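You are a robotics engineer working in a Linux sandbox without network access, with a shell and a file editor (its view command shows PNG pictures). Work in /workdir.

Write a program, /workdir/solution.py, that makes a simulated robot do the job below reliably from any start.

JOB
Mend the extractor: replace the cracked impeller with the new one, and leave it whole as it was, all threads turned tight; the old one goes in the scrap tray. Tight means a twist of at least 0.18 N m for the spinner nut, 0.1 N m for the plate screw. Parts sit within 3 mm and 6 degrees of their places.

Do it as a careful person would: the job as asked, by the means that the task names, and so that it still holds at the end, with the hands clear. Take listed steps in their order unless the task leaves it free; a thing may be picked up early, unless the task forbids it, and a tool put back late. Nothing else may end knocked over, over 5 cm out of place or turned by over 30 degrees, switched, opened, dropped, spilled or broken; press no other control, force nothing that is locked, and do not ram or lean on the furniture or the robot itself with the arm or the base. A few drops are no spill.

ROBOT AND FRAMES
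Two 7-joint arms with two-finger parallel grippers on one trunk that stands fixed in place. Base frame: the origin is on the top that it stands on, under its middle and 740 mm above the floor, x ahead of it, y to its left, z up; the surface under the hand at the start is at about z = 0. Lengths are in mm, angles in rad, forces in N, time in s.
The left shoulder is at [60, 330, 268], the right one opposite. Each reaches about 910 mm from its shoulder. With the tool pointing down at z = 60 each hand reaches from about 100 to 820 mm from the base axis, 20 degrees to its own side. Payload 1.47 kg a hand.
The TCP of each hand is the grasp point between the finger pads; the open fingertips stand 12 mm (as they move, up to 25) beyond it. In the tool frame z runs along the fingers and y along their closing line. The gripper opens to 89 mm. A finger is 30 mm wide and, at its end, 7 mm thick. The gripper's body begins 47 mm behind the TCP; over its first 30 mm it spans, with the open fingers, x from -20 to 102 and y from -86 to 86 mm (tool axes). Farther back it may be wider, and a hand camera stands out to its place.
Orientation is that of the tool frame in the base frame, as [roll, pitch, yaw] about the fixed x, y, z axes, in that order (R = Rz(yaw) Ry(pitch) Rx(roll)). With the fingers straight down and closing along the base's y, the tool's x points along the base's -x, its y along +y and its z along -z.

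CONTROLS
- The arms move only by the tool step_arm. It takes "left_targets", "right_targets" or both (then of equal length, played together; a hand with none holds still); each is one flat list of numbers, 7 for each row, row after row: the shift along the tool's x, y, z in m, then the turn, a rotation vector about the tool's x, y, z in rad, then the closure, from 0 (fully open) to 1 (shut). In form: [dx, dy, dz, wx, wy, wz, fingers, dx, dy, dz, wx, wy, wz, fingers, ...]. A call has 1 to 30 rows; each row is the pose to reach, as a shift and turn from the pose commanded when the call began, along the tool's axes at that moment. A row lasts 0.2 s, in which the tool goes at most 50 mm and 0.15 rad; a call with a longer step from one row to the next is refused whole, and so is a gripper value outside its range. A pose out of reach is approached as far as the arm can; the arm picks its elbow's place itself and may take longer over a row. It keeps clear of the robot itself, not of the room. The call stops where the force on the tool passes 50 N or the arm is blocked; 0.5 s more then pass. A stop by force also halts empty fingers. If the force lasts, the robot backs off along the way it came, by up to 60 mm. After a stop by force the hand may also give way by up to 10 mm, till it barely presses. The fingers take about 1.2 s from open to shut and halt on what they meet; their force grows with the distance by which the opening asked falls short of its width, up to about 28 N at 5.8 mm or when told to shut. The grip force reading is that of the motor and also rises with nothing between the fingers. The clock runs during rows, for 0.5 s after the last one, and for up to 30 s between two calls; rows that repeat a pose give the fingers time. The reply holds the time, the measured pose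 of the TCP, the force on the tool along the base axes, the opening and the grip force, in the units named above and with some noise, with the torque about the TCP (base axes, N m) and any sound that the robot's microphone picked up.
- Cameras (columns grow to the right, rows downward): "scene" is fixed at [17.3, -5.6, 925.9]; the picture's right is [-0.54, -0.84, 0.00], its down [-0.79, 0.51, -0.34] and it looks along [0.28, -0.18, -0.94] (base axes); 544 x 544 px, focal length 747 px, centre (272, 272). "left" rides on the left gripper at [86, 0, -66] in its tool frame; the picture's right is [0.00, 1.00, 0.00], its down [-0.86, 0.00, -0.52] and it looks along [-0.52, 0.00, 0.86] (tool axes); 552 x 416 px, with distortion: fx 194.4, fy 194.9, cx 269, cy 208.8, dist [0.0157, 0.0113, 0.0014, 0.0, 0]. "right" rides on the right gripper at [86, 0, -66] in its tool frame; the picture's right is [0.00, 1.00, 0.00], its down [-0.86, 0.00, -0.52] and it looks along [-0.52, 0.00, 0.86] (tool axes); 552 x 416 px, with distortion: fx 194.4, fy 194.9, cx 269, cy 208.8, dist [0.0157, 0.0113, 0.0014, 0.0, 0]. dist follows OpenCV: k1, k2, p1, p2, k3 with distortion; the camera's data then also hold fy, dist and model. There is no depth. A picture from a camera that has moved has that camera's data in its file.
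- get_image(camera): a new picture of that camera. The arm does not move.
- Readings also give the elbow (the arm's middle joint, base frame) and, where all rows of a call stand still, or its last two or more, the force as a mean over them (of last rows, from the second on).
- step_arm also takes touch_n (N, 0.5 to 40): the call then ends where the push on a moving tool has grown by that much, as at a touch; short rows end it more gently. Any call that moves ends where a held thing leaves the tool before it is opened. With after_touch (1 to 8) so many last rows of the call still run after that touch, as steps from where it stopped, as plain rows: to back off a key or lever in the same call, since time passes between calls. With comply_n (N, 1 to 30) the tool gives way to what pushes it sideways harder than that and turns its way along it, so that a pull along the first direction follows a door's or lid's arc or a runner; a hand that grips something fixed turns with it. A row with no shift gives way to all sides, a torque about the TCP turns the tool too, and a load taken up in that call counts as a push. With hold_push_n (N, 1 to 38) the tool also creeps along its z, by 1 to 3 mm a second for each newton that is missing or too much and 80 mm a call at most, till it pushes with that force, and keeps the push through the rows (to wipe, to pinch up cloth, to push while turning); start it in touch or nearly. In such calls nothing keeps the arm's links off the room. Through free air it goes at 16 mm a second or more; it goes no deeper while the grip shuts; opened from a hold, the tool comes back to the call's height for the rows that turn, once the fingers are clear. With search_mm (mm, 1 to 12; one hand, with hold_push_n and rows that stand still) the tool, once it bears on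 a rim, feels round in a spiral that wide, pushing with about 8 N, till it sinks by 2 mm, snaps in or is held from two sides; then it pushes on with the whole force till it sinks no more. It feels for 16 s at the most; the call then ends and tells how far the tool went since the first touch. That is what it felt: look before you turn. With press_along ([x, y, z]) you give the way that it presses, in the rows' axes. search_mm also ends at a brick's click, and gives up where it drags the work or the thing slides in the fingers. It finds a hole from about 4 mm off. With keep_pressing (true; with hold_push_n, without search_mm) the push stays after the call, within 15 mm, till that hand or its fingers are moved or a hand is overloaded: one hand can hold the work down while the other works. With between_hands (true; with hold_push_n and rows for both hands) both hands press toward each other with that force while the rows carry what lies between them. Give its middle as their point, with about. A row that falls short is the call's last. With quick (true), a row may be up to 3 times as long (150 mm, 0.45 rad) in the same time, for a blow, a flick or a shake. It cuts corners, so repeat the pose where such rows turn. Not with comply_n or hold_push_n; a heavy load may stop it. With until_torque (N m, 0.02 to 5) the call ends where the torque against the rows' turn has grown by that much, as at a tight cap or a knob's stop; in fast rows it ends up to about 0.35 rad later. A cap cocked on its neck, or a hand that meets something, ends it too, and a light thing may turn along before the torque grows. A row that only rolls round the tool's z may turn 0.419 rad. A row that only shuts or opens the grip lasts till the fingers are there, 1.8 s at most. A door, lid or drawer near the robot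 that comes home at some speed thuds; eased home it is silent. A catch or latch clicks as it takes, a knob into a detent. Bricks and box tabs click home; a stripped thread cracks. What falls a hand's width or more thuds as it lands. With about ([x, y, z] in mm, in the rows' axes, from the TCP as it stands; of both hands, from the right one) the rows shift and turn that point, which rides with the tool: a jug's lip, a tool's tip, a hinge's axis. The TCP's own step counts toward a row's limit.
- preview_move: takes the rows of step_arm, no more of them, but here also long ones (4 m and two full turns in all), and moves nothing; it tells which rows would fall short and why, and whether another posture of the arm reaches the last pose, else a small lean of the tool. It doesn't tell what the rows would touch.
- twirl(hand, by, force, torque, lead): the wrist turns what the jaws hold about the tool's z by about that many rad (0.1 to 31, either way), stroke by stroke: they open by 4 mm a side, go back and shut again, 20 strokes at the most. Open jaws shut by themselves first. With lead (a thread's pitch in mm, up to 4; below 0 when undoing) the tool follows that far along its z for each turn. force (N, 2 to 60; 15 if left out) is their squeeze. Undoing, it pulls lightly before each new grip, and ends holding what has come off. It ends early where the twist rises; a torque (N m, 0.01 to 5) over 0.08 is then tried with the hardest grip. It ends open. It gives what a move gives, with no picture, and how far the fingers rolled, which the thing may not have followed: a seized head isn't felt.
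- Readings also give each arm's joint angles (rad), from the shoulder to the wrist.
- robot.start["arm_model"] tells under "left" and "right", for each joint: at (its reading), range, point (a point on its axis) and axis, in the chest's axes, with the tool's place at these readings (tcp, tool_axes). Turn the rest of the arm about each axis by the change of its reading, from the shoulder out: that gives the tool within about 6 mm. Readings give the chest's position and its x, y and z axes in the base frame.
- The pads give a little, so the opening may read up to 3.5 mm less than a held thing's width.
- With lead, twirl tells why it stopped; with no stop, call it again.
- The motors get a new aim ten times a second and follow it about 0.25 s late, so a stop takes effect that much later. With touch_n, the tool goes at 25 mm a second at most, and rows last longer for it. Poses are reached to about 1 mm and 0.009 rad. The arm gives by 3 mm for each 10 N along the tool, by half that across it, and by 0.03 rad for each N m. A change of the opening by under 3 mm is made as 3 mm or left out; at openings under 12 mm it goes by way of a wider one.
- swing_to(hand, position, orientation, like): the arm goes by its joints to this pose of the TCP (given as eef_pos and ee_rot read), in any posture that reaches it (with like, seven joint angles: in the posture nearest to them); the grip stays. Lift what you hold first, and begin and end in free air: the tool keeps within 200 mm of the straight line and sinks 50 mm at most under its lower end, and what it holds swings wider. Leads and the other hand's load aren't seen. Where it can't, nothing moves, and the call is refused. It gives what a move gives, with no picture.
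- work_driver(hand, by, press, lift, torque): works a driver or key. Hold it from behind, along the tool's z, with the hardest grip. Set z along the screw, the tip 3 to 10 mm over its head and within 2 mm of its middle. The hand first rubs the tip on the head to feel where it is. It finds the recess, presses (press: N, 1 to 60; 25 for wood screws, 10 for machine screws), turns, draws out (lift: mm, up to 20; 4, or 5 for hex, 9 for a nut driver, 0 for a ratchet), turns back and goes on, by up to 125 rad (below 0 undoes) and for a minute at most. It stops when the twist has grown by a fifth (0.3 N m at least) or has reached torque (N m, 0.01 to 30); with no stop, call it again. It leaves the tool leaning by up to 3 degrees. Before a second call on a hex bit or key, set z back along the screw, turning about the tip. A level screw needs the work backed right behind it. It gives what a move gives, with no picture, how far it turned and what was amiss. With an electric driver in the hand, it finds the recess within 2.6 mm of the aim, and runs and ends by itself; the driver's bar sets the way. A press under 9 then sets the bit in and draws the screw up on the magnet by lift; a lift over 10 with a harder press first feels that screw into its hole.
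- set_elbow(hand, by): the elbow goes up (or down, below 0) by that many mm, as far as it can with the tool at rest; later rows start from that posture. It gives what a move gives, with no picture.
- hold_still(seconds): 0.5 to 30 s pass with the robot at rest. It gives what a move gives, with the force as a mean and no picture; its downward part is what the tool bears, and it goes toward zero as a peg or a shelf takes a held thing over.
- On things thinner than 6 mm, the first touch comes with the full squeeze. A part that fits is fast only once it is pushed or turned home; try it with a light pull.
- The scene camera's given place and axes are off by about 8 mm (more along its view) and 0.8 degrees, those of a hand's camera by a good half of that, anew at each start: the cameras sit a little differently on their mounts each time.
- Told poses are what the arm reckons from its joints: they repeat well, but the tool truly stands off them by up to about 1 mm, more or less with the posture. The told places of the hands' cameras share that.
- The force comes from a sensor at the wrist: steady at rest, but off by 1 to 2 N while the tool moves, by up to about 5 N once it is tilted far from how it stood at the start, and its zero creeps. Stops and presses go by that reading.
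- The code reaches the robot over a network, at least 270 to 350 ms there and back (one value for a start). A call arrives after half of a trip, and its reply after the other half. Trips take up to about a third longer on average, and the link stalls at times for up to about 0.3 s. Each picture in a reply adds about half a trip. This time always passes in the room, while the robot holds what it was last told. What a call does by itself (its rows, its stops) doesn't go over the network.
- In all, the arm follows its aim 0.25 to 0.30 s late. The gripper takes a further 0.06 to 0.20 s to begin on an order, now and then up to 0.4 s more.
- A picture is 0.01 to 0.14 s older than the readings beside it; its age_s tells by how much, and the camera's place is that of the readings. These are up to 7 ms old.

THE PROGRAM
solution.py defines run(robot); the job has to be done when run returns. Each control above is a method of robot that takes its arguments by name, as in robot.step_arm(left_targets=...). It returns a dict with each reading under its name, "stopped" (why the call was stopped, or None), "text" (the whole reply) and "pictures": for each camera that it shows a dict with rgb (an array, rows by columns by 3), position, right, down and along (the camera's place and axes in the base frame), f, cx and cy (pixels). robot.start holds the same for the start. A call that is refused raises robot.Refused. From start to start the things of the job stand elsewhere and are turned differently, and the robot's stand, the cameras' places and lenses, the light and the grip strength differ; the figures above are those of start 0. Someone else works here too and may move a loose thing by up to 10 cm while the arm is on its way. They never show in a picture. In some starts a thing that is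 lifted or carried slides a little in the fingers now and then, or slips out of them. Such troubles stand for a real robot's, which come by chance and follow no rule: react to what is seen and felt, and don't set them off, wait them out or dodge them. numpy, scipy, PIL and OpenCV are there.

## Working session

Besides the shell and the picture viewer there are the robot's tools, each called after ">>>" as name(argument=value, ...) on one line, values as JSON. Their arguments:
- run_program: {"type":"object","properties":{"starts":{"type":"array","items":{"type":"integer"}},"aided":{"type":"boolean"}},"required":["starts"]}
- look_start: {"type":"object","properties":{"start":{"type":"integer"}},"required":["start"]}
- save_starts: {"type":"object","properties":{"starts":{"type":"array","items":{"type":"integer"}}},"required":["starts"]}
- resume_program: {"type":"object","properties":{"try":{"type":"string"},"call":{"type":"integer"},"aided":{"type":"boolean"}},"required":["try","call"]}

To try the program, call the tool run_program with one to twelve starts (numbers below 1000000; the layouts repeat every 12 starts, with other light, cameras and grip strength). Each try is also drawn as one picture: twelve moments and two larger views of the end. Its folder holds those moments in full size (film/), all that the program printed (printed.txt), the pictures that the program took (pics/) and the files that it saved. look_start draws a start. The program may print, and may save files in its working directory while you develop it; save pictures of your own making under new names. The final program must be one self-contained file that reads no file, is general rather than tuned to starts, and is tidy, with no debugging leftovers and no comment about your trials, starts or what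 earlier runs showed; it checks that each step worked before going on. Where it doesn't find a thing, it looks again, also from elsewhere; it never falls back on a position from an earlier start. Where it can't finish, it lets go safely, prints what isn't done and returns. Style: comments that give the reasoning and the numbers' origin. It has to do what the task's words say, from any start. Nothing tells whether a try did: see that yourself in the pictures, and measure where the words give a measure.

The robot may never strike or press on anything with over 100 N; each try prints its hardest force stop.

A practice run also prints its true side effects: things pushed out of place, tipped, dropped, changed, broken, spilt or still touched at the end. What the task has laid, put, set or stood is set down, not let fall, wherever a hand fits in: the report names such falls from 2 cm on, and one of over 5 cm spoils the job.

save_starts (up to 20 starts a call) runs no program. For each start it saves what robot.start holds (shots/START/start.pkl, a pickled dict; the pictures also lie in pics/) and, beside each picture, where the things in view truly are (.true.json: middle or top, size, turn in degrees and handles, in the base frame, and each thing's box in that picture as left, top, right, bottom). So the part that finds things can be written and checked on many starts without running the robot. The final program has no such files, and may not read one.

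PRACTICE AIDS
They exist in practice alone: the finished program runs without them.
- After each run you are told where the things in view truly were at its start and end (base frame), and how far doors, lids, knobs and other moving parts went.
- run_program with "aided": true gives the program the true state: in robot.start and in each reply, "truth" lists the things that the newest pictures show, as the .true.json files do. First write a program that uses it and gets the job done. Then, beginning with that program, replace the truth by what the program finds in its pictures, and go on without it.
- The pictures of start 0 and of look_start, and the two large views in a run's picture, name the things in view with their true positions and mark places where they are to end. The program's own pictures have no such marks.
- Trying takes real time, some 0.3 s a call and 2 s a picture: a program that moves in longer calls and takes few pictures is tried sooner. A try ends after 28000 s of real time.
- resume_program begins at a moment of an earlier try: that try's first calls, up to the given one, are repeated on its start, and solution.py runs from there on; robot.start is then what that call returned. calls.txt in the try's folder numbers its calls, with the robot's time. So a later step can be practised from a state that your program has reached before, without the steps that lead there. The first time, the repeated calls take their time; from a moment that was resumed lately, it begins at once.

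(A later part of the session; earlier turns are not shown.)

```bash
cd /workdir; f(){ echo "--- $1 trial $2"; awk -v t="X trial $2" '$0==t{p=1} p{print} p&&/^X   dipped/{exit}' runs/047_start$1/log.txt | grep -E "screws|ease_plate|^X  " | tail -13 | sed -E 's/ J-?[0-9]+\/-?[0-9]+\/-?[0-9]+//; s/^ *#[0-9]+ t[0-9]+ . ease_plate//; s/ w8.*//; s/\.0,/,/g; s/\.0\]/]/g; s/ +/ /g' | cut -c1-110; }; f 154 1; f 155 1; f 148 2; f 153 0; f 152 2; f 149 4
```

```text
--- 154 trial 1
 screws [([301, 360, 9], [0, 18], 0)]
 screws [([301, 360, 9], [0, 18], 0), ([299, 238, 9], [0, 18], 0)]
 screws [([149, -93, 76], [67, 85], 0)]
 n1 (152.4 -153.5 83.9 y24.9 l0.1,0.1) F[ 0.2 0.6 -1.2] Mz0.00
 n1 (152.4 -153.6 83.7 y24.9 l0.1,0.1) F[ 0.3 0.7 -1.2] Mz0.01
 n1 (152.5 -153.5 83.0 y24.9 l0.1,0.1) F[ 0.3 0.9 -1.3] Mz-0.01
 n1 (152.7 -153.2 81.3 y24.9 l0.1,0.0) F[ 0.1 1. -1.3] Mz0.00
 n1 (152.7 -153.2 81.2 y24.9 l0.1,0.1) F[ 0.2 0.8 -1.1] Mz0.01
 n1 (152.4 -153.9 80.3 y24.8 l-0.3,-0.0) F[ 0. 0.9 -0.9] Mz0.02
 n1 (152.7 -153.4 78.8 y24.7 l0.1,-0.2) F[-1.3 0.8 0.1] Mz-0.05
 n1 (152.7 -153.8 78.9 y24.8 l0,-0.3) F[ 0.1 0.5 -0.5] Mz0.00
 n1 (152.7 -153.7 77.7 y24.8 l0,-0.3) F[ 0.4 1.1 -0.1] Mz0.03
X dipped [(-58, 4, 66, 66)] [(57, 3)]
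--- 155 trial 1
 screws [([375, 421, 9], [0, 18], 0)]
 screws [([375, 421, 9], [0, 18], 0), ([381, 296, 7], [-5, 18], 53)]
 screws [([210, -126, 77], [68, 86], 0), ([213, -252, 85], [74, 97], 54)]
 n1 (213.3 -187.8 84.4 y-19.6 l-0.2,0.2) F[ 0.4 0.2 -2. ] Mz0.01
 n1 (213.4 -187.5 82.6 y-19.6 l-0.2,0.0) F[ 0.4 0.2 -2.1] Mz0.00
 n1 (213.5 -187.5 82.4 y-19.6 l-0.2,0.2) F[ 0.4 0.1 -2.1] Mz0.00
 n1 (213.3 -187.5 80.6 y-19.6 l-0.2,0.0) F[ 0.3 0.1 -1.9] Mz0.01
 n1 (213.3 -187.6 80.4 y-19.6 l-0.2,0.2) F[ 0.4 -0.1 -2. ] Mz0.01
 n1 (213.3 -187.5 79.1 y-19.7 l0.1,-0.1) F[ 0.5 0.2 -2.2] Mz0.00
 n1 (213.4 -187.5 77.8 y-19.7 l0.1,-0.3) F[ 0.5 -0.2 -1.9] Mz0.01
 n1 (213.4 -187.4 76.3 y-19.7 l0.1,-0.3) F[ 0.5 0. -2.2] Mz0.01
X dipped [(68, -5, 64, 74), (-62, 0, 57, 0)] [(56, 2)]
--- 148 trial 2
 screws [([123, 518, 9], [0, 18], 0)]
 screws [([237, 563, 9], [0, 18], 0), ([123, 518, 9], [0, 18], 0)]
 screws [([219, -111, 76], [67, 85], 0), ([294, -15, 76], [67, 85], 0)]
 n1 (256.5 -62.2 84.1 y-61.3 l-0,-0.1) F[-0.3 -0.1 -1.3] Mz-0.01
 n1 (256.6 -62.3 84.0 y-61.3 l-0.1,-0.0) F[-0.3 0. -1.2] Mz-0.01
 n1 (256.4 -62.2 83.4 y-60.8 l-0.1,-0.1) F[-0.2 -0.2 -1.1] Mz-0.01
 n1 (256.1 -62.2 81.6 y-60.8 l0,0.0) F[-0.4 0.2 -0.5] Mz-0.02
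 n1 (256.4 -60.9 81.3 y-60.8 l0.1,-0.0) F[-0.7 -0.3 -1.4] Mz-0.04
 n1 (256.4 -61.0 79.3 y-60.9 l-0.6,-0.4) F[-1.1 -1.5 -2.8] Mz-0.14
 n1 (256.2 -61.7 79.0 y-60.7 l-0.5,-0.4) F[ 0.1 1.5 -2.4] Mz-0.16
 n1 (256.3 -61.6 78.5 y-60.9 l-0.4,-0.2) F[-0.9 0.7 -0.1] Mz0.24
 n1 (256.4 -61.3 78.1 y-61.2 l-0.3,-0.0) F[-1.3 0.4 1.6] Mz-0.01
X dipped [(60, -8, 56, 3), (-60, 0, 57, 0)] [(57, 3)]
--- 153 trial 0
 screws [([182, 583, 9], [0, 18], 0), ([299, 619, 9], [0, 18], 0)]
 screws [([182, 583, 9], [0, 18], 0), ([299, 619, 9], [0, 18], 0)]
 screws [([181, 174, 77], [68, 86], 0), ([165, 53, 77], [68, 86], 0)]
 n1 (172.4 114.5 86.0 y-29.6 l0.2,0.1) F[-0.1 -1.2 -0.5] Mz0.01
 n1 (172.5 114.8 84.0 y-29.6 l0.2,0.1) F[-0.1 -0.8 -0.8] Mz0.01
 n1 (172.7 114.4 83.5 y-29.6 l-0.2,-0.2) F[-0.4 -1.4 -0.7] Mz0.01
 n1 (172.9 114.4 81.6 y-29.6 l-0.2,-0.2) F[-0.1 -1.3 -0.6] Mz0.01
 n1 (172.8 114.4 81.3 y-29.6 l-0.2,-0.2) F[-0.6 -1.2 -0.6] Mz0.01
 n1 (172.9 114.6 79.6 y-29.2 l0,0.2) F[ 1.8 0. -0.2] Mz0.19
 n1 (172.8 114.6 79.4 y-29.5 l0.4,0.2) F[ 0.3 -0.2 -0.2] Mz-0.16
 n1 (172.7 114.5 79.2 y-29.5 l0.3,-0.2) F[0.2 0.7 3.2] Mz0.00
 n28 (173.1 114.8 78.5 y-29.5 l-0.1,-0.6) F[-0.1 -1.3 0.4] Mz0.08
X dipped [(59, 8, 58, 4), (-62, 1, 57, 0)] [(58, 3)]
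--- 152 trial 2
 screws [([409, -481, 9], [0, 18], 0), ([390, -601, 9], [0, 18], 0)]
 screws [([149, -89, 76], [67, 85], 0), ([262, -135, 76], [67, 85], 0)]
 n1 (204.7 -111.3 85.0 y45.7 l0.4,0.4) F[-0.3 0.3 -1.1] Mz-0.01
 n1 (204.6 -111.2 84.4 y45.7 l0.4,0.4) F[-0.6 0. -1.2] Mz-0.01
 n1 (204.6 -111.4 82.8 y45.7 l0.4,0.4) F[-0.2 0. -1.5] Mz-0.01
 n1 (204.5 -111.5 82.5 y45.7 l0.4,0.4) F[-0.3 -0.1 -1.5] Mz-0.01
 n1 (204.4 -111.7 81.0 y45.8 l0.4,0.5) F[-0.1 0. -1.2] Mz-0.01
 n1 (204.3 -111.8 80.5 y45.7 l0.5,0.3) F[-0.3 0.1 -2.4] Mz-0.02
 n1 (204.4 -111.2 79.8 y45.7 l0.5,0.3) F[-0.8 -0.2 2.1] Mz-0.06
 n28 (203.9 -111.4 79.4 y45.4 l0.5,0.4) F[-0.1 -0.3 -0.9] Mz0.01
 n1 (203.7 -111.6 79.1 y45.4 l0.5,0.4) F[-0.1 -0.3 -0.9] Mz0.00
 n1 (204.9 -110.9 78.4 y45.4 l0.5,0.2) F[-0.1 -0.3 -0.5] Mz-0.01
X dipped [(61, 0, 57, 0), (-65, -4, 61, 2)] [(58, 3)]
--- 149 trial 4
 screws [([236, 7, 76], [67, 85], 1)]
 n1 (215.8 -49.1 84.9 y2.6 l0.1,0.1) F[ 0. -0.5 -1.3] Mz-0.03
 n1 (216.1 -49.1 83.4 y2.6 l0.1,0.1) F[ 0.3 -0.5 -1.8] Mz-0.04
 n1 (216.0 -49.5 82.4 y2.6 l0.1,0.1) F[-0.3 -0.9 -0.4] Mz-0.05
 n1 (216.1 -49.5 82.0 y2.6 l0,-0.2) F[-1.1 -2.3 1.5] Mz-0.01
 n1 (216.4 -49.4 81.9 y2.6 l0,-0.3) F[-1.5 -2.8 2.5] Mz0.00
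 n28 (216.2 -49.1 81.0 y2.5 l0.2,-0.0) F[-0.1 -0.6 0.2] Mz-0.03
 n1 (216.1 -49.0 80.9 y2.4 l-0.3,0.2) F[-0.2 -0.3 2.5] Mz-0.05
 n28 (216.6 -49.6 80.5 y2.4 l-0.1,0.4) F[ 0.1 -1.3 4. ] Mz-0.02
 n28 (216.6 -49.5 80.6 y2.6 l-0.1,0.3) F[ 0.4 -0.7 3.8] Mz0.01
```

```bash
cd /workdir; ls; wc -l src/*.py; cat build.sh; cat dev/wrap.py
```

```text
build.sh
dev
lay.py
log.txt
m6l.npy
m6r.npy
m_scene.png
mont.py
p.sh
pics
runs
shots
solution.py
src
start0
t.py
tab.py
v1.png
v2.png
   98 src/a_geo.py
  291 src/b_see.py
   53 src/c_parts.py
  286 src/d_room.py
  158 src/e_arm.py
  279 src/f_hands.py
  723 src/g_job.py
 1888 total
#!/bin/bash
# build.sh final | build.sh STOP [run start step]
cd /workdir
if [ "$1" = final ]; then cat src/*.py > solution.py; else
cat src/*.py dev/wrap.py > solution.py
echo "STOP = ${1:-99}" >> solution.py
if [ -n "$2" ]; then python3 - "$2" "$3" "$4" >> solution.py <<'P'
import sys,pickle
r,s,k=map(int,sys.argv[1:4]); c,b=pickle.load(open(f'/workdir/runs/{r:03d}_start{s}/snaps.pkl','rb'))[k]
print('RESUME =',(b,k)); print('call',c,file=sys.stderr)
P
else echo "RESUME = None" >> solution.py; fi; fi
python3 -m pyflakes solution.py 2>/dev/null; python3 -c "import ast;ast.parse(open('/workdir/solution.py').read())"


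# ======================= development wrapper (not part of the final program) =======================
import pickle, time, traceback, sys
np.set_printoptions(precision=2, suppress=True, linewidth=220)
_print = print; LOG = open("log.txt", "w")
def print(*a, **k):
    _print(*a, file=LOG, flush=True)
    if str(a[0]).startswith(("While", "== FAIL", "== CRASH", "== DONE", "Not done")): _print(*a)
SHOTS = []; TRUTH = {}; STATE = {}
TN = {"screw": "plate screw", "housing": "fan housing", "grille": "fan grille", "plate": "inlet plate", "nut": "spinner nut", "old impeller": "cracked impeller",
      "new impeller": "new impeller", "tray": "scrap tray", "stand": "screwdriver stand", "driver": "cross screwdriver"}
def fp(p): return "(%.1f %.1f %.1f y%.1f l%.1f,%.1f)" % (*p[:3], *np.degrees(p[3:6]))
_play, _look, _fit, _search, _reaches = Arm.play, Arm.look, fit, search, Arm.reaches
CALLS = [0]
class Counting:
    def __init__(s, r): s.r = r; s.start = r.start; s.Refused = r.Refused
    def __getattr__(s, n):
        f = getattr(s.r, n)
        def g(**k):
            out = f(**k); CALLS[0] += 1; STATE["last"] = out
            return out
        return g
def play(self, poses, **o):
    who = [f.name for f in traceback.extract_stack(limit=5)[:-1] if f.name not in ("move", "rise", "wait", "<lambda>", "roll")][-1]
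    try:
        return _play(self, poses, **o)
    except self.robot.Refused as e: print("    refused", str(e)[:150]); raise
    finally:
        r = self.reply; heard = " ".join(x for x in r["text"].split("\n") if x.startswith("heard"))
        print("  #%d t%.0f %s %s n%d %s %s F%s Mz%.2f w%.1f J%d/%d/%d %s %s" % (CALLS[0], r["clock"], self.name[0], who, len(np.atleast_2d(poses)),
              ",".join("%s%g" % (k[0], v) for k, v in o.items() if k != "press_along"), fp(self.pose), np.round(self.read("ft_force"), 1), self.read("moment")[2], self.width, *np.degrees(self.read("joint angles")[1:4]),
              (r["stopped"] or "")[11:75], heard), flush=True)
def look(self):
    v = _look(self); r = STATE["last"]; P = dict(r["pictures"][self.name])
    P.update(cam=self.name, pose=v.tool, w=self.width, truth=r.get("truth"), mount=self.mount.copy(), call=CALLS[0], step=STATE.get("step"),
             load=self.load and self.load.name, held=None if self.load is None else self.held.copy(), who=[f.name for f in traceback.extract_stack(limit=7)[:-1]])
    SHOTS.append(P); TRUTH.clear()
    for t in r.get("truth") or []:
        if "centre" in t: TRUTH.setdefault(t["name"], []).append(t)
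    if "plate screw" in TRUTH and STATE.get("step", 0) > 1: print("      screws", [(t["centre"], t["foot_top_z"], t["tilt"]) for t in TRUTH["plate screw"]])
    return v
def fit(views, part, guess, *a, **k):
    t0 = time.process_time(); p, s = _fit(views, part, guess, *a, **k); e = ""
    for t in sorted(TRUTH.get(TN.get(part.name), []), key=lambda t: np.linalg.norm(p[:2] - t["centre"][:2]))[:1]:
        c = np.array(t["centre"][:2], float); y = np.radians(t["yaw"])
        if part.name == "housing": c -= 17 * heading(y + QUARTER)
        mid = place(p, (0, 0, part.height / 2))
        e = "err %s dyaw %.1f true z %s tilt %s" % (mid[:2] - c, np.degrees(wrap(p[3] - y, QUARTER)) if part.period else 0, t["foot_top_z"], t["tilt"])
    print("    fit[%d] %s x%d %s share %.2f moved %.1f %s" % (len(SHOTS) - 1, part.name, len(views), fp(p), s, np.linalg.norm((p - guess)[:3]), e), flush=True)
    return p, s
def search(views, part, *a):
    p, s = _search(views, part, *a); print("    search %s %s %.2f" % (part.name, fp(p), s)); return p, s
def reaches(self, way):
    ok = _reaches(self, way)
    if not ok: print("    unreachable", self.name, len(way), fp(way[-1]), STATE["last"]["text"][:150].replace("\n", " | "))
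    return ok
Arm.play, Arm.look, Arm.reaches = play, look, reaches
def snapshot(job):
    return dict(seat=job.nut.seat.copy(), parts={p.name: p.pose for p in job.room.parts}, arms={a.name: dict(mount=a.mount.copy(), aim=a.aim.copy(), opening=a.opening, load=a.load and a.load.name, held=a.held) for a in job.arms},
                room=(job.room.easel, job.room.table, job.room.walls), job={k: (v.copy() if isinstance(v, (list, np.ndarray)) else v) for k, v in vars(job).items() if k in KEEP})
KEEP = ("caught", "tight", "turns", "closed", "levels", "nut_on", "slid", "driver_turn")
def run(robot):
    robot = Counting(robot); job = Job(robot); snaps = {}; first = 0
    if RESUME:
        first = RESUME[1]; S = pickle.loads(RESUME[0])
        for p in job.room.parts: p.pose = S["parts"][p.name]
        for a in job.arms:
            d = S["arms"][a.name]; a.mount[:] = d["mount"]; a.aim = d["aim"]; a.opening = d["opening"]; a.held = d["held"]
            a.load = next((p for p in job.room.parts if p.name == d["load"]), None)
        job.room.easel, job.room.table, job.room.walls = S["room"]; vars(job).update(S["job"]); job.nut.seat = S["seat"]
    try:
        for k, (name, step) in enumerate(job.steps()):
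            if k < first: continue
            if k >= STOP: break
            STATE["step"] = k; snaps[k] = (CALLS[0], pickle.dumps(snapshot(job)))
            print("== STEP %d %s at call %d cpu %.0f" % (k, name, CALLS[0], time.process_time()), flush=True)
            if not job.attempt(name, step):
                print("== FAILED", name); break
            if k == 0: print("   easel", job.room.easel, "sides", job.room.walls, "fan", fp(job.housing.pose), "mounts", [a.mount * [1, 1, 1, 57.3, 57.3, 57.3] for a in job.arms])
        else: print("== DONE")
    except Exception: print("== CRASH"); print(traceback.format_exc()); _print(traceback.format_exc()[-500:])
    snaps["end"] = (CALLS[0], pickle.dumps(snapshot(job)))
    pickle.dump(SHOTS, open("shots.pkl", "wb")); pickle.dump(snaps, open("snaps.pkl", "wb"))
```

```bash
cd /workdir; cat src/g_job.py
```

```text
# ---------------------------------------------------------------------------------- the job

STROKE_OPENING = 40.0  # the fingers between two strokes on the nut, 6 mm off it on each side


class Job(Hands):
    """The steps of the repair. Each can be tried again after it went wrong part of the way."""

    def __init__(self, robot):
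        super().__init__(robot)
        self.levels = [SCREW_IN, SCREW_IN]  # how high each screw stands
        self.turns = [0.0, 0.0]  # how far each has been undone
        self.tight = [True, True]
        self.caught = [False, False]  # whether it may hang by the very start of its thread
        self.slid = np.zeros(6)  # how far the fan was slid to make room
        self.driver_turn = 0.0  # the hand's yaw on the driver, from the stand's
        self.barred = None  # (arm, part) where that arm found no way to the part's place

    # ------------------------------------------------------------------------------ getting to know the table

    def survey(self):
        """Finds everything from above, then calibrates both cameras on the grille."""
        views = {arm: [] for arm in self.arms}
        order = sorted(self.arms, key=lambda arm: abs(arm.aim[1]))
        for arm in order:
            arm.move(at_height(arm.aim, max(arm.aim[2], 330)))  # over the driver and the easel
        for turn in (0.0, 0.8, -0.8):
            for arm in order:
                for y, yaw in ((110, 0.15), (330, -0.45)):
                    if self.travel(arm, pose((300, y * arm.side), 390, (yaw + turn) * arm.side), OPEN, alone=False):
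                        views[arm].append(arm.look())
            everything = sum(views.values(), [])
            fan, score = search(everything, self.grille, self.grille.home, MAP[0, 0] / 2 + MAP[-1, -1] / 2, (330, 640))
            self.stand.pose, votes = find_stand(everything, self.stand)
            scores = [score]
            for part in (self.new, self.tray):
                part.pose, score = search(everything, part, 0, MAP[0, 0] / 2 + MAP[-1, -1] / 2, (330, 640))
                scores.append(score)
            if min(scores) > 0.35 and votes > 0.9:
                break
        else:
            raise Trouble("the fan, the new impeller, the tray or the driver is not to be seen")
        self.housing.pose = at_height(fan, 0)
        self.room.survey(everything)
        for arm in order[::-1]:
            views[arm] += self.calibrate(arm, views[arm])
        everything = sum(views.values(), [])
        self.housing.pose = find_spout(everything, self.housing.pose)
        for part in (self.new, self.tray, self.stand):
            part.pose, _ = fit(everything, part, part.pose)
        self.room.survey(everything)

    def calibrate(self, arm, earlier):
        """Fits the camera's mounting to pictures of the grille from several sides and heights.

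        The earlier pictures were taken from far to its side, and so fix the camera's turn about the tool.
        """
        views, far, seems_at, last = [], [], [], self.grille.at
        for turn, z in ((0.0, 300), (1.7, 240), (0.6, 150), (-0.6, 150), (-1.7, 240)):
            for ahead in (0, 50, 100):  # farther out, where the mast or an arm's base is near
                goal = pose(last[:2] + [ahead, 0], z, arm.azimuth(last) + turn)
                if self.room.clearance(arm, goal, OPEN)[0] > 12 and self.travel(arm, goal):
                    views.append(arm.look())
                    if z > 200:  # closer up, a camera's error is enough to take one louvre for the next
                        at, share = seeming_pose(views[-1], self.grille, last, 25 if far else 130)
                        if share > 0.8:
                            far.append(views[-1])
                            seems_at.append(at)
                            last = at_height(at, last[2])
                    break
        share = 0
        if len(far) > 1:
            last, _ = fit(far, self.grille, last, seems_at=seems_at)
            last, share = fit(views, self.grille, last, reach=4, seems_at=[last] * len(views))
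        if share < 0.8:
            raise Trouble(f"the {arm.name} camera's pictures of the grille don't agree")
        last, _ = fit(views + earlier, self.grille, last, reach=3, seems_at=[last] * len(views + earlier))
        self.housing.pose = at_height(last, 0)
        return views

    # ------------------------------------------------------------------------------ planning

    def swings(self, arm, held, axis, heights):
        """Ranges of yaw, of three, two and one quarter turns, in which the arm can turn a load at that axis."""
        yaws = arm.azimuth(axis) + np.arange(-16, 17) * QUARTER / 8
        grip = inverse(held)
        room = np.min([self.room.clearance(arm, [compose(pose(axis, z, yaw), grip) for yaw in yaws], STROKE_OPENING,
                                           self.housing.pose) for z in heights], 0)
        for quarters in (3, 2, 1):
            worst = ndimage.minimum_filter1d(room, 8 * quarters + 1, mode="constant", cval=-np.inf)
            best = np.argmax(np.minimum(worst, 30) - 0.1 * np.abs(yaws - yaws[16]))
            if worst[best] > 12:
                yield yaws[best - 4 * quarters], yaws[best + 4 * quarters]

    def driver_choices(self):
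        """Ways to grip the driver with which both screws can be turned by half a turn or more at a stroke.

        The hand leans away from its own shoulder where the stand is close to it.
        """
        found = []
        for arm in self.arms:
            for lean in (0.0, 0.15, 0.3, 0.45):
                held = inverse(pose((0, 0), self.driver.grip_height, 0, (lean, 0)))
                swing = min(np.ptp(next(self.swings(arm, held, place(self.housing.pose, (*screw, 0)), (SCREW_IN, CARRY)), 0))
                            for screw in SCREWS)
                if swing > 3:
                    found += [(merit + 4 * swing - 40 * lean - 8 * (lean > 0), arm, tool) for tool, room, merit
                              in zip(*self.grips(arm, self.driver, self.driver.at, lean)) if room > 5]
        return best_first(found)

    def presses(self, arm, tool):
        """Poses in which the other hand can hold the spout down while this one grips the grille there."""
        found = []
        outward = self.housing.pose[3] + QUARTER
        tip = place(self.housing.pose, (SPOUT[0], SPOUT[1], SPOUT_TOP))
        for lean in (0.4, 0.55):
            for turn in (-2.2, -QUARTER, -0.95, 0.95, QUARTER, 2.2):
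                corner = (7 * abs(np.sin(turn)) + 13 * abs(np.cos(turn))) * np.sin(lean)  # it touches first
                press = pose(tip, tip[2] + corner, arm.other.unwound(tip, outward + turn), lean * heading(outward))
                press[:3] = place(press, (0, 0, finger_reach(0)))
                poses = [press, compose(press, pose((0, 0), HOVER, 0))]
                room = min(self.room.clearance(arm.other, poses, 0, self.housing.pose,
                                               (tool + [0, 0, up, 0, 0, 0], self.grille.grip_width)).min() for up in (0, 25))
                if room > 5:
                    found.append((min(room, 25) - 3 * abs(press[3] - arm.other.azimuth(tip)) - 20 * lean, press))
        return sorted(found, key=lambda way: -way[0])

    def grille_choices(self):
        """Grips on the grille that leave the other hand a way to the spout.

        Fingers that close along the spout's line are best at keeping the fan from tipping.
        """
        found, arms = [], [arm for arm in self.arms if self.can_park(arm, self.grille)]
        for rank, (arm, tool) in enumerate(self.choices(self.grille, leans=[0.0])):
            for merit, press in self.presses(arm, tool)[:1] if arm in arms else []:
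                found.append((merit - 2 * rank + 15 * abs(np.cos(tool[3] - self.housing.pose[3])), arm, tool, press))
        for arm, tool, press in best_first(found):
            above = compose(press, pose((0, 0), HOVER, 0))
            if any(self.room.routes(arm.other, arm.other.rest, above, OPEN, (tool, self.grille.grip_width))):
                yield arm, tool

    def workable(self, at):
        """Whether the grille and the screws can be reached with the fan at that pose."""
        real, self.housing.pose = self.housing.pose, at
        fine = bool(self.driver_choices()) and any(self.grille_choices())
        self.housing.pose = real
        return fine

    # ------------------------------------------------------------------------------ the fan as a whole

    def slide_fan(self, way):
        """Slides the closed fan over the table by the grille's boss."""
        def end(_):
            return at_height(self.housing.pose + way[-1], self.grille.home)

        arm = self.fetch(self.grille, lambda: self.choices(self.grille, end, (0.0, 0.2, 0.3, 0.4)))
        start = self.housing.pose
        try:
            arm.play(polyline(arm.aim + way, 5), touch_n=15)  # it slides with 5 N
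        finally:
            self.housing.pose = pose(arm.load_pose(), 0, start[3])
            self.slid[:2] += (self.housing.pose - start)[:2]
            self.release(arm)
        expected = self.housing.pose
        self.locate(arm, self.housing)
        self.slid[:2] += (self.housing.pose - expected)[:2]

    def make_room(self):
        """Where the fan stands too close to the robot, slides it to the nearest spot with room to spare."""
        for _ in range(3):
            for way in self.room.slides(self.housing, 11):
                spare = 8 if len(way) > 1 else 2  # a slide ends some mm off
                ends = [self.housing.pose + way[-1] + pose(spare * heading(k * QUARTER), 0, 0) for k in range(4)]
                if not np.any(way[-1] % 20) and all(map(self.workable, ends)):
                    break
            else:
                raise Trouble("there is no room to work on the fan")
            if len(way) == 1:
                return
            self.slide_fan(way)
        raise Trouble("the fan doesn't slide to where there is room")

    def restore_fan(self):
        if np.linalg.norm(self.slid) > 12:
            way = min(self.room.slides(self.housing, 4), key=lambda way: np.linalg.norm(way[-1] + self.slid))
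            if len(way) > 1:
                self.slide_fan(way)
        if np.linalg.norm(self.slid) > 30:
            raise Trouble("the fan is not back where it stood")

    # ------------------------------------------------------------------------------ the grille

    def take_off_grille(self):
        """The catch can hold more than the fan weighs, so the other hand holds the spout down."""
        if not self.closed:
            return self.put_aside(self.grille)
        self.make_room()
        arm = self.fetch(self.grille, self.grille_choices)
        holder, start = arm.other, arm.aim
        for _, press in self.presses(arm, arm.aim)[:4]:
            above = compose(press, pose((0, 0), HOVER, 0))
            if self.travel(holder, above, 0, [press], alone=False):
                break
        else:
            raise Trouble("the other hand doesn't get to the spout")
        if not holder.move(compose(press, pose((0, 0), -6, 0)), 5, touch_n=4) or abs(holder.aim[2] - press[2]) > 5:
            raise Trouble("the other hand missed the spout")
        holder.wait(4, hold_push_n=15)
        idle = arm.push
        for _ in range(10):
            arm.rise(3, 1.5)
            if "pop" in arm.reply["text"] or (arm.pose[2] > start[2] + 5 and idle - arm.push < 3):
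                self.closed = False
                break
        else:
            arm.move(start, 3)
        holder.move(above, 8)
        if self.closed:
            raise Trouble("the grille doesn't come off")
        self.retire(holder)
        self.lift(arm)
        self.park(arm)

    def put_aside(self, part):
        """Takes a part that is free off the fan."""
        if not part.aside:
            arms = [arm for arm in self.arms if self.can_park(arm, part)]
            arm = self.fetch(part, lambda: (way for way in self.choices(part) if way[0] in arms))
            self.lift(arm, CARRY + 8)  # the screws hang out below the plate
            self.park(arm)

    def put_on_grille(self):
        if self.closed:
            return
        arm, at = self.bring_square(self.grille)
        self.seat(arm, at, RIM + 4, 6)
        for force in (3, 3, 12, 22, 32, 38):
            if force == 3:
                self.wiggle(arm, 1.2, 0.014)
            else:
                arm.wait(8, hold_push_n=force)
            if "snap" in arm.reply["text"]:
                break
        else:
            arm.move(arm.pose, 2)
            raise Trouble("the grille doesn't snap in")
        arm.move(arm.pose, 2)
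        self.closed = True
        self.release(arm)

    def bring_square(self, part):
        """Brings the plate or grille over the housing, which is measured first: they will hide it."""
        def choices():
            return self.choices(part, lambda _: at_height(self.housing.pose, part.home))

        for arm, tool in islice(choices(), 4):
            over = compose(at_height(self.housing.pose, part.home), compose(inverse(part.at), tool))
            if self.travel(arm, pose(over, 140, arm.unwound(over, over[3])), OPEN):
                self.locate(arm, self.housing)
                break
        arm = self.fetch(part, choices)
        self.lift(arm)
        at = self.bring_handily(arm, at_height(self.housing.pose, part.home))
        if at is None:
            raise Trouble(f"there is no way to the housing with the {part.name}")
        self.check_load(arm)
        return arm, at

    # ------------------------------------------------------------------------------ threads

    def begin_strokes(self, arm, axis, heights, undo):
        """Carries the load over the axis, to the start of the widest stroke there is room for."""
        for swing in self.swings(arm, arm.held, axis, heights):
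            start, end = swing if undo else swing[::-1]
            stroke = arm.carrying(line(pose(axis, heights[0], start), pose(axis, heights[0], end), turn=QUARTER))
            if self.travel(arm, arm.carrying(pose(axis, CARRY, start)), then=stroke):
                return start, end
        raise Trouble(f"there is no room to turn the {arm.load.name}")

    def tighten(self, arm, end, step, press, torque):
        """Turns the load clockwise toward the yaw end; tells whether the twist reached that torque twice in a row.

        Only a twist that is felt on the move counts: at rest the fan creeps round and takes it off.
        """
        def bites(yaw, step):
            return arm.roll(yaw, step, hold_push_n=press, until_torque=max(torque - arm.twist, torque / 2))

        while arm.load_yaw > end + 0.03:
            if bites(max(end, arm.load_yaw - 2.4), step):  # as far as fits into one call
                arm.wait(2, hold_push_n=press)
                if bites(arm.load_yaw - 0.4, 0.05):
                    return True
        return False

    def take_driver(self):
< truncated lines 296-409 >
...      arm.roll(start, 0.4)
        turn, done = (end - start) / (2 * np.pi), False
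        for stroke in range(int((SCREW_TURNS + 2.5) / abs(turn))):
            level = self.levels[k]
            self.enter_recess(arm, axis, level, undo)
            if undo:  # from 0.3 N m on the fan turns along, which only the first loosening may take
                self.tight[k] = False
                bites = arm.roll(end, 0.4, hold_push_n=7, until_torque=0.15 if level > SCREW_IN + 2 else 0.5)
            else:  # fast rows overshoot, so they are kept for where the screw is far from home
                near = level + SCREW_PITCH * turn < SCREW_IN + 1
                bites = self.tighten(arm, end, 0.12 if near else 0.4, 9, 0.16)
            tip = arm.load_pose()[2]
            top = tip > SCREW_OUT - 1.5
            lost = stroke > 0 and abs(tip - np.clip(level + SCREW_PITCH * turn, SCREW_IN, SCREW_OUT)) > 1.5
            if not lost:
                self.levels[k] = np.clip(tip, SCREW_IN, SCREW_OUT)
                # The count of turns has to agree with the height, but a free screw rises no further.
                shown, turns = (tip - SCREW_IN) / SCREW_PITCH, self.turns[k] + (arm.load_yaw - start) / (2 * np.pi)
                self.turns[k] = np.clip(turns, shown - 0.6, np.inf if top else shown + 0.7)
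                self.tight[k] = not undo and bites and tip < SCREW_IN + 1.2
                self.caught[k] = undo and bites and top
                done = self.turns[k] >= SCREW_TURNS and not self.caught[k] if undo else self.tight[k]
            if bites and top and not undo:  # it went in askew
                arm.roll(start, 0.2, hold_push_n=4, until_torque=0.15)
            self.leave_recess(arm, axis, level)
            if lost or done or bites:
                break
            arm.roll(start, 0.4)
        arm.move(arm.carrying(pose(axis, CARRY, arm.load_yaw)), 2)
        return done

    def nut_holds(self, arm):
        """Whether the nut is on its thread: a pull of 2 mm then takes about 5 N."""
        start = arm.pose
        arm.play([at_height(arm.aim, start[2] + up) for up in (0, 1, 2.2, 2.2, 2.2)])
        holds = arm.pose[2] < start[2] + 1.2
        if holds:
            arm.move(at_height(arm.aim, start[2]))
        return holds

    def regrip_nut(self, arm, axis, yaw):
        arm.grip(STROKE_OPENING)
        arm.held = inverse(pose((0, 0), self.nut.grip_height, 0))
        arm.move(arm.carrying(pose(axis, self.nut.seat[2], arm.load_yaw)))
        arm.roll(yaw, 0.4)
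        arm.tare()
        arm.grip(0)
        if abs(arm.width - self.nut.grip_width) > 3:
            raise Trouble("the fingers lost the nut")

    def nut_swing(self, arm):
        held = inverse(pose((0, 0), self.nut.grip_height, 0))
        return next(self.swings(arm, held, self.housing.pose, (self.nut.home, CARRY)), None)

    def grip_nut(self):
        """Grips the nut on its shaft at the start of an undoing stroke; returns the arm and that stroke's yaws."""
        def choices():
            ways = best_first([(np.ptp(swing) - arm.radius(self.housing.pose) / 1000, arm, swing)
                               for arm in self.arms for swing in [self.nut_swing(arm)] if swing])
            height = self.nut.seat[2] + self.nut.grip_height
            return [(arm, pose(self.housing.pose, height, swing[0])) for arm, swing in ways]

        arm = self.fetch(self.nut, choices)
        swing = self.nut_swing(arm)
        if swing is None:
            raise Trouble("there is no room to turn the nut")
        return arm, swing

    def take_off_nut(self):
        nut = self.nut
        if not self.nut_on:
            return self.put_aside(nut)
        arm, (start, end) = self.grip_nut()
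        axis, climb = self.housing.pose, NUT_PITCH * (end - start) / (2 * np.pi)
        # The push keeps the fan from turning along while the nut breaks loose.
        arm.wait(3, hold_push_n=12)
        arm.roll(start + 0.7, 0.07, hold_push_n=12)
        arm.move(at_height(arm.aim, arm.pose[2]))
        for _ in range(int(NUT_PITCH * (NUT_TURNS + 3) / climb)):
            arm.roll(end, 0.4, climb)
            nut.seat[2] = min(nut.seat[2] + climb, nut.home + NUT_PITCH * NUT_TURNS)
            if not self.nut_holds(arm):
                self.nut_on = False
                self.lift(arm)
                return self.park(arm)
            self.regrip_nut(arm, axis, start)
        raise Trouble("the spinner nut doesn't come off")

    def start_nut(self):
        """Brings the nut to the shaft and turns it till its thread has caught; returns as grip_nut does."""
        nut = self.nut

        def choices():
            ways = self.choices(nut, lambda _: at_height(self.housing.pose, nut.home))
            return (way for way in ways if self.nut_swing(way[0]))

        arm = self.fetch(nut, choices)
        self.lift(arm)
        for _ in range(3):
            start, end = self.begin_strokes(arm, self.housing.pose, (nut.home, CARRY), False)
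            self.locate(arm, self.housing)
            if self.over(arm, self.housing.pose, CARRY):
                break
        self.check_load(arm)
        axis, nut.seat[2] = self.housing.pose, nut.home + NUT_PITCH * NUT_TURNS
        for radius in (0, 1.0, 1.8, 2.6):
            arm.align(arm.carrying(pose(axis, SHAFT_TOP + 4, start)))
            self.lower(arm, pose(axis, nut.seat[2], start))
            if radius:
                self.wiggle(arm, radius)
            arm.roll(end, 0.3, hold_push_n=4, until_torque=0.25)
            if self.nut_holds(arm):
                nut.seat[2] += NUT_PITCH * (end - start) / (2 * np.pi)
                self.nut_on = True
                return arm, self.nut_swing(arm) or (end, start)
            arm.rise(SHAFT_TOP + 4 - arm.load_pose()[2], 3)
            arm.roll(start, 0.4)
        raise Trouble("the spinner nut doesn't catch its thread")

    def put_on_nut(self):
        nut = self.nut
        arm, (end, start) = self.grip_nut() if self.nut_on else self.start_nut()
        axis, climb = self.housing.pose, NUT_PITCH * (end - start) / (2 * np.pi)
        for _ in range(int(NUT_PITCH * (NUT_TURNS + 2) / -climb)):
            self.regrip_nut(arm, axis, start)
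            near = nut.seat[2] + climb < nut.home + 0.6 * NUT_PITCH
            tight = self.tighten(arm, end, 0.1 if near else 0.4, 10, 0.22)
            nut.seat[2] = max(nut.seat[2] + NUT_PITCH * (arm.load_yaw - start) / (2 * np.pi), nut.home)
            arm.move(at_height(arm.aim, arm.pose[2]))
            if tight:
                self.release(arm)
                if nut.seat[2] < nut.home + 2 * NUT_PITCH:
                    return
                self.take_off_nut()
                raise Trouble("the spinner nut binds before it is down")
        raise Trouble("the spinner nut doesn't go tight")

    # ------------------------------------------------------------------------------ plate and impellers

    def take_off_plate(self):
        self.turn_screws(undo=True)
        try:
            self.put_aside(self.plate)
        except Stuck:  # a screw still holds by its last turn
            self.caught = [True, True]
            raise

    def ease_plate(self, arm, goal):
        """Lowers the plate into the rim by the mm, for a stop by touch would jerk it back.

        Where it bears on the rim, it is led along a spiral, by which the arm's spring sets it in.
        """
        angles, radii = np.linspace(0, 5 * np.pi, 28), [3.0, 2.2, 1.5]
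        spiral = np.zeros((28, 6))
        spiral[:, :2], spiral[:, 3] = heading(angles).T, 0.01 * np.sin(3 * angles)
        for at in line(compose(arm.aim, arm.held), goal, 1, 0.008):
            arm.play(arm.carrying(at))
            while arm.push > 2:
                if not radii:
                    raise Trouble("the plate doesn't go into the rim")
                turns = at + spiral * np.linspace(radii.pop(), 0, 28)[:, None]
                arm.play(polyline([arm.aim, *arm.carrying(turns)], turn=0.14))

    def rocked(self, level, side, height):
        """The pose of the dipped plate with the screw on one side raised to that height, its tip still over its boss."""
        lean = -side * heading(self.housing.pose[3]) * (height - level[2]) / (2 * SCREWS[0][0])
        return pose(level[:2] + SCREW_HANG * lean, (height + level[2]) / 2, level[3], lean)

    def screw_clings(self, arm, level, side, idle):
        """Raises one side of the plate till its screw holds it back, or else hangs free again."""
        for height in np.arange(SCREWS_LAND - 0.6, SCREWS_LAND + 3, 0.6):
            arm.play(arm.carrying(self.rocked(level, side, height)))
            if idle - arm.push > 1.8:  # it would let go at 4 N
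                return True
        arm.move(arm.carrying(self.rocked(level, side, RIM + 2)), 0.5)
        return False

    def put_on_plate(self):
        """One screw in ten lands beside its hole, and would topple as the plate goes on down.

        One that is in its hole clings to its thread, so each side is lifted and lowered till it does.
        """
        if self.plate.pose is None:
            return
        arm, at = self.bring_square(self.plate)
        arm.align(arm.carrying(at_height(at, RIM + 2.5)))
        idle = arm.push
        self.ease_plate(arm, at_height(at, PLATE_DIPPED))
        level = pose(arm.load_pose(), PLATE_DIPPED, arm.load_pose()[3])  # the rim has centred it
        for side in (1, -1):
            for _ in range(5):
                clings = self.screw_clings(arm, level, side, idle)
                self.ease_plate(arm, level)
                if clings:
                    break
        self.settle(arm, at_height(level, at[2]), 2)
        self.release(arm)

    def tray_spot(self, arm):
        """The place in the tray that lies handiest for the arm, 10 mm or more from the tray's walls."""
        spots = place(self.tray.pose, [(x, y, 0) for x in (0, -18, 18) for y in (0, -8, 8)])
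        return pose(min(spots, key=lambda spot: abs(arm.radius(spot) - HANDY)), TRAY_FLOOR, 0)

    def bring_round(self, part, target, end):
        """Fetches an impeller and brings it over the pose end(arm) in the tray or housing, which is then measured."""
        def choices():
            return (way for way in self.choices(part, end) if self.barred != (way[0], part))

        if not any(choices()):  # no one grip will do at both ends, so it is set down between the arms
            arm = self.fetch(part, lambda: self.choices(part, leans=(0.0, 0.2, 0.4) if part.aside else (0.0, 0.2)))
            self.lift(arm)
            self.park(arm, pose((HANDY, 0), 0, 0))
            self.barred = self.barred if any(choices()) else None
        arm = self.fetch(part, choices)
        self.lift(arm)
        for _ in range(3):
            at = self.bring_handily(arm, end(arm))
            if at is None:
                self.barred = arm, part
                raise Trouble(f"there is no way to the {target.name} with the {part.name}")
            self.locate(arm, target)
            if self.over(arm, end(arm), CARRY):
                self.check_load(arm, exact=target is self.housing)
                return arm, pose(end(arm), at[2], at[3])
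        raise Trouble(f"the {target.name} doesn't stay in one place")

    def scrap_old(self):
        arm, at = self.bring_round(self.old, self.tray, self.tray_spot)
        arm.move(arm.carrying(at_height(at, 45)), 12)
        if self.lower(arm, at) > 6:
            raise Trouble("the old impeller doesn't go down into the tray")
        self.release(arm, TRAY_FLOOR)

    def put_in_new(self):
        arm, at = self.bring_round(self.new, self.housing, lambda _: at_height(self.housing.pose, self.new.home))
        self.seat(arm, at, RIM + 4, 4)
        self.release(arm)

    # ------------------------------------------------------------------------------ the whole

    def free_hands(self):
        """After a trouble: puts away what is held and takes both hands back to their rests."""
        for arm in self.arms:
            arm.move(arm.pose)
        for arm in self.arms:
            part = arm.load
            if part is None:
                if arm.aim[2] < 200:
                    arm.rise(HOVER, 10)
            elif abs(arm.width - part.grip_width) > 4:
                self.fallen, arm.load = (arm, part, arm.load_pose()), None
                arm.grip(part.opening)
                arm.rise(HOVER + 20, 10)
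            elif part is self.driver:
                arm.rise(max(POST_TOP + 15 - arm.load_pose()[2], 1), 3)
                self.stow_driver(arm)
            elif self.fastened(part):
                self.release(arm)
            else:
                self.lift(arm)
                self.park(arm)
        if self.fallen:
            self.find_fallen(*self.fallen)
            self.fallen = None
        for arm in sorted(self.arms, key=lambda arm: -np.hypot(*arm.aim[4:])):  # a leaning hand is the outer one
            self.retire(arm)

    def let_go(self):
        """The last resort: sets down what is still held right where it is."""
        for arm in self.arms:
            if arm.load:
                self.lower(arm, pose((0, 0), 0, 0))
                self.release(arm, 0)

    def steps(self):
        return [("finding the things", self.survey),
                ("taking off the grille", self.take_off_grille),
                ("undoing the plate screws", lambda: self.turn_screws(undo=True)),
                ("taking off the plate", self.take_off_plate),
                ("taking off the spinner nut", self.take_off_nut),
                ("putting the cracked impeller in the tray", self.scrap_old),
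                ("putting in the new impeller", self.put_in_new),
                ("tightening the spinner nut", self.put_on_nut),
                ("putting on the plate", self.put_on_plate),
                ("tightening the plate screws", lambda: self.turn_screws(undo=False)),
                ("snapping on the grille", self.put_on_grille),
                ("sliding the fan back", self.restore_fan),
                ("taking the hands clear", self.free_hands)]

    def works(self, name, step):
        try:
            step()
        except (Trouble, self.arms[0].robot.Refused) as trouble:
            print(f"While {name}: {trouble}.")
            return False
        return True

    def attempt(self, name, step):
        for _ in range(6):
            if self.works(name, step):
                return True
            if not any(self.works("freeing the hands", self.free_hands) for _ in range(3)):
                self.works("letting go", self.let_go)
                break
        return False


def run(robot):
    job = Job(robot)
    steps = job.steps()
    for done, (name, step) in enumerate(steps):
        if not job.attempt(name, step):
            print("Not done: " + "; ".join(name for name, _ in steps[done:]) + ".")
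            return
    print("The new impeller is in, the extractor is whole, and the cracked impeller is in the tray.")
```

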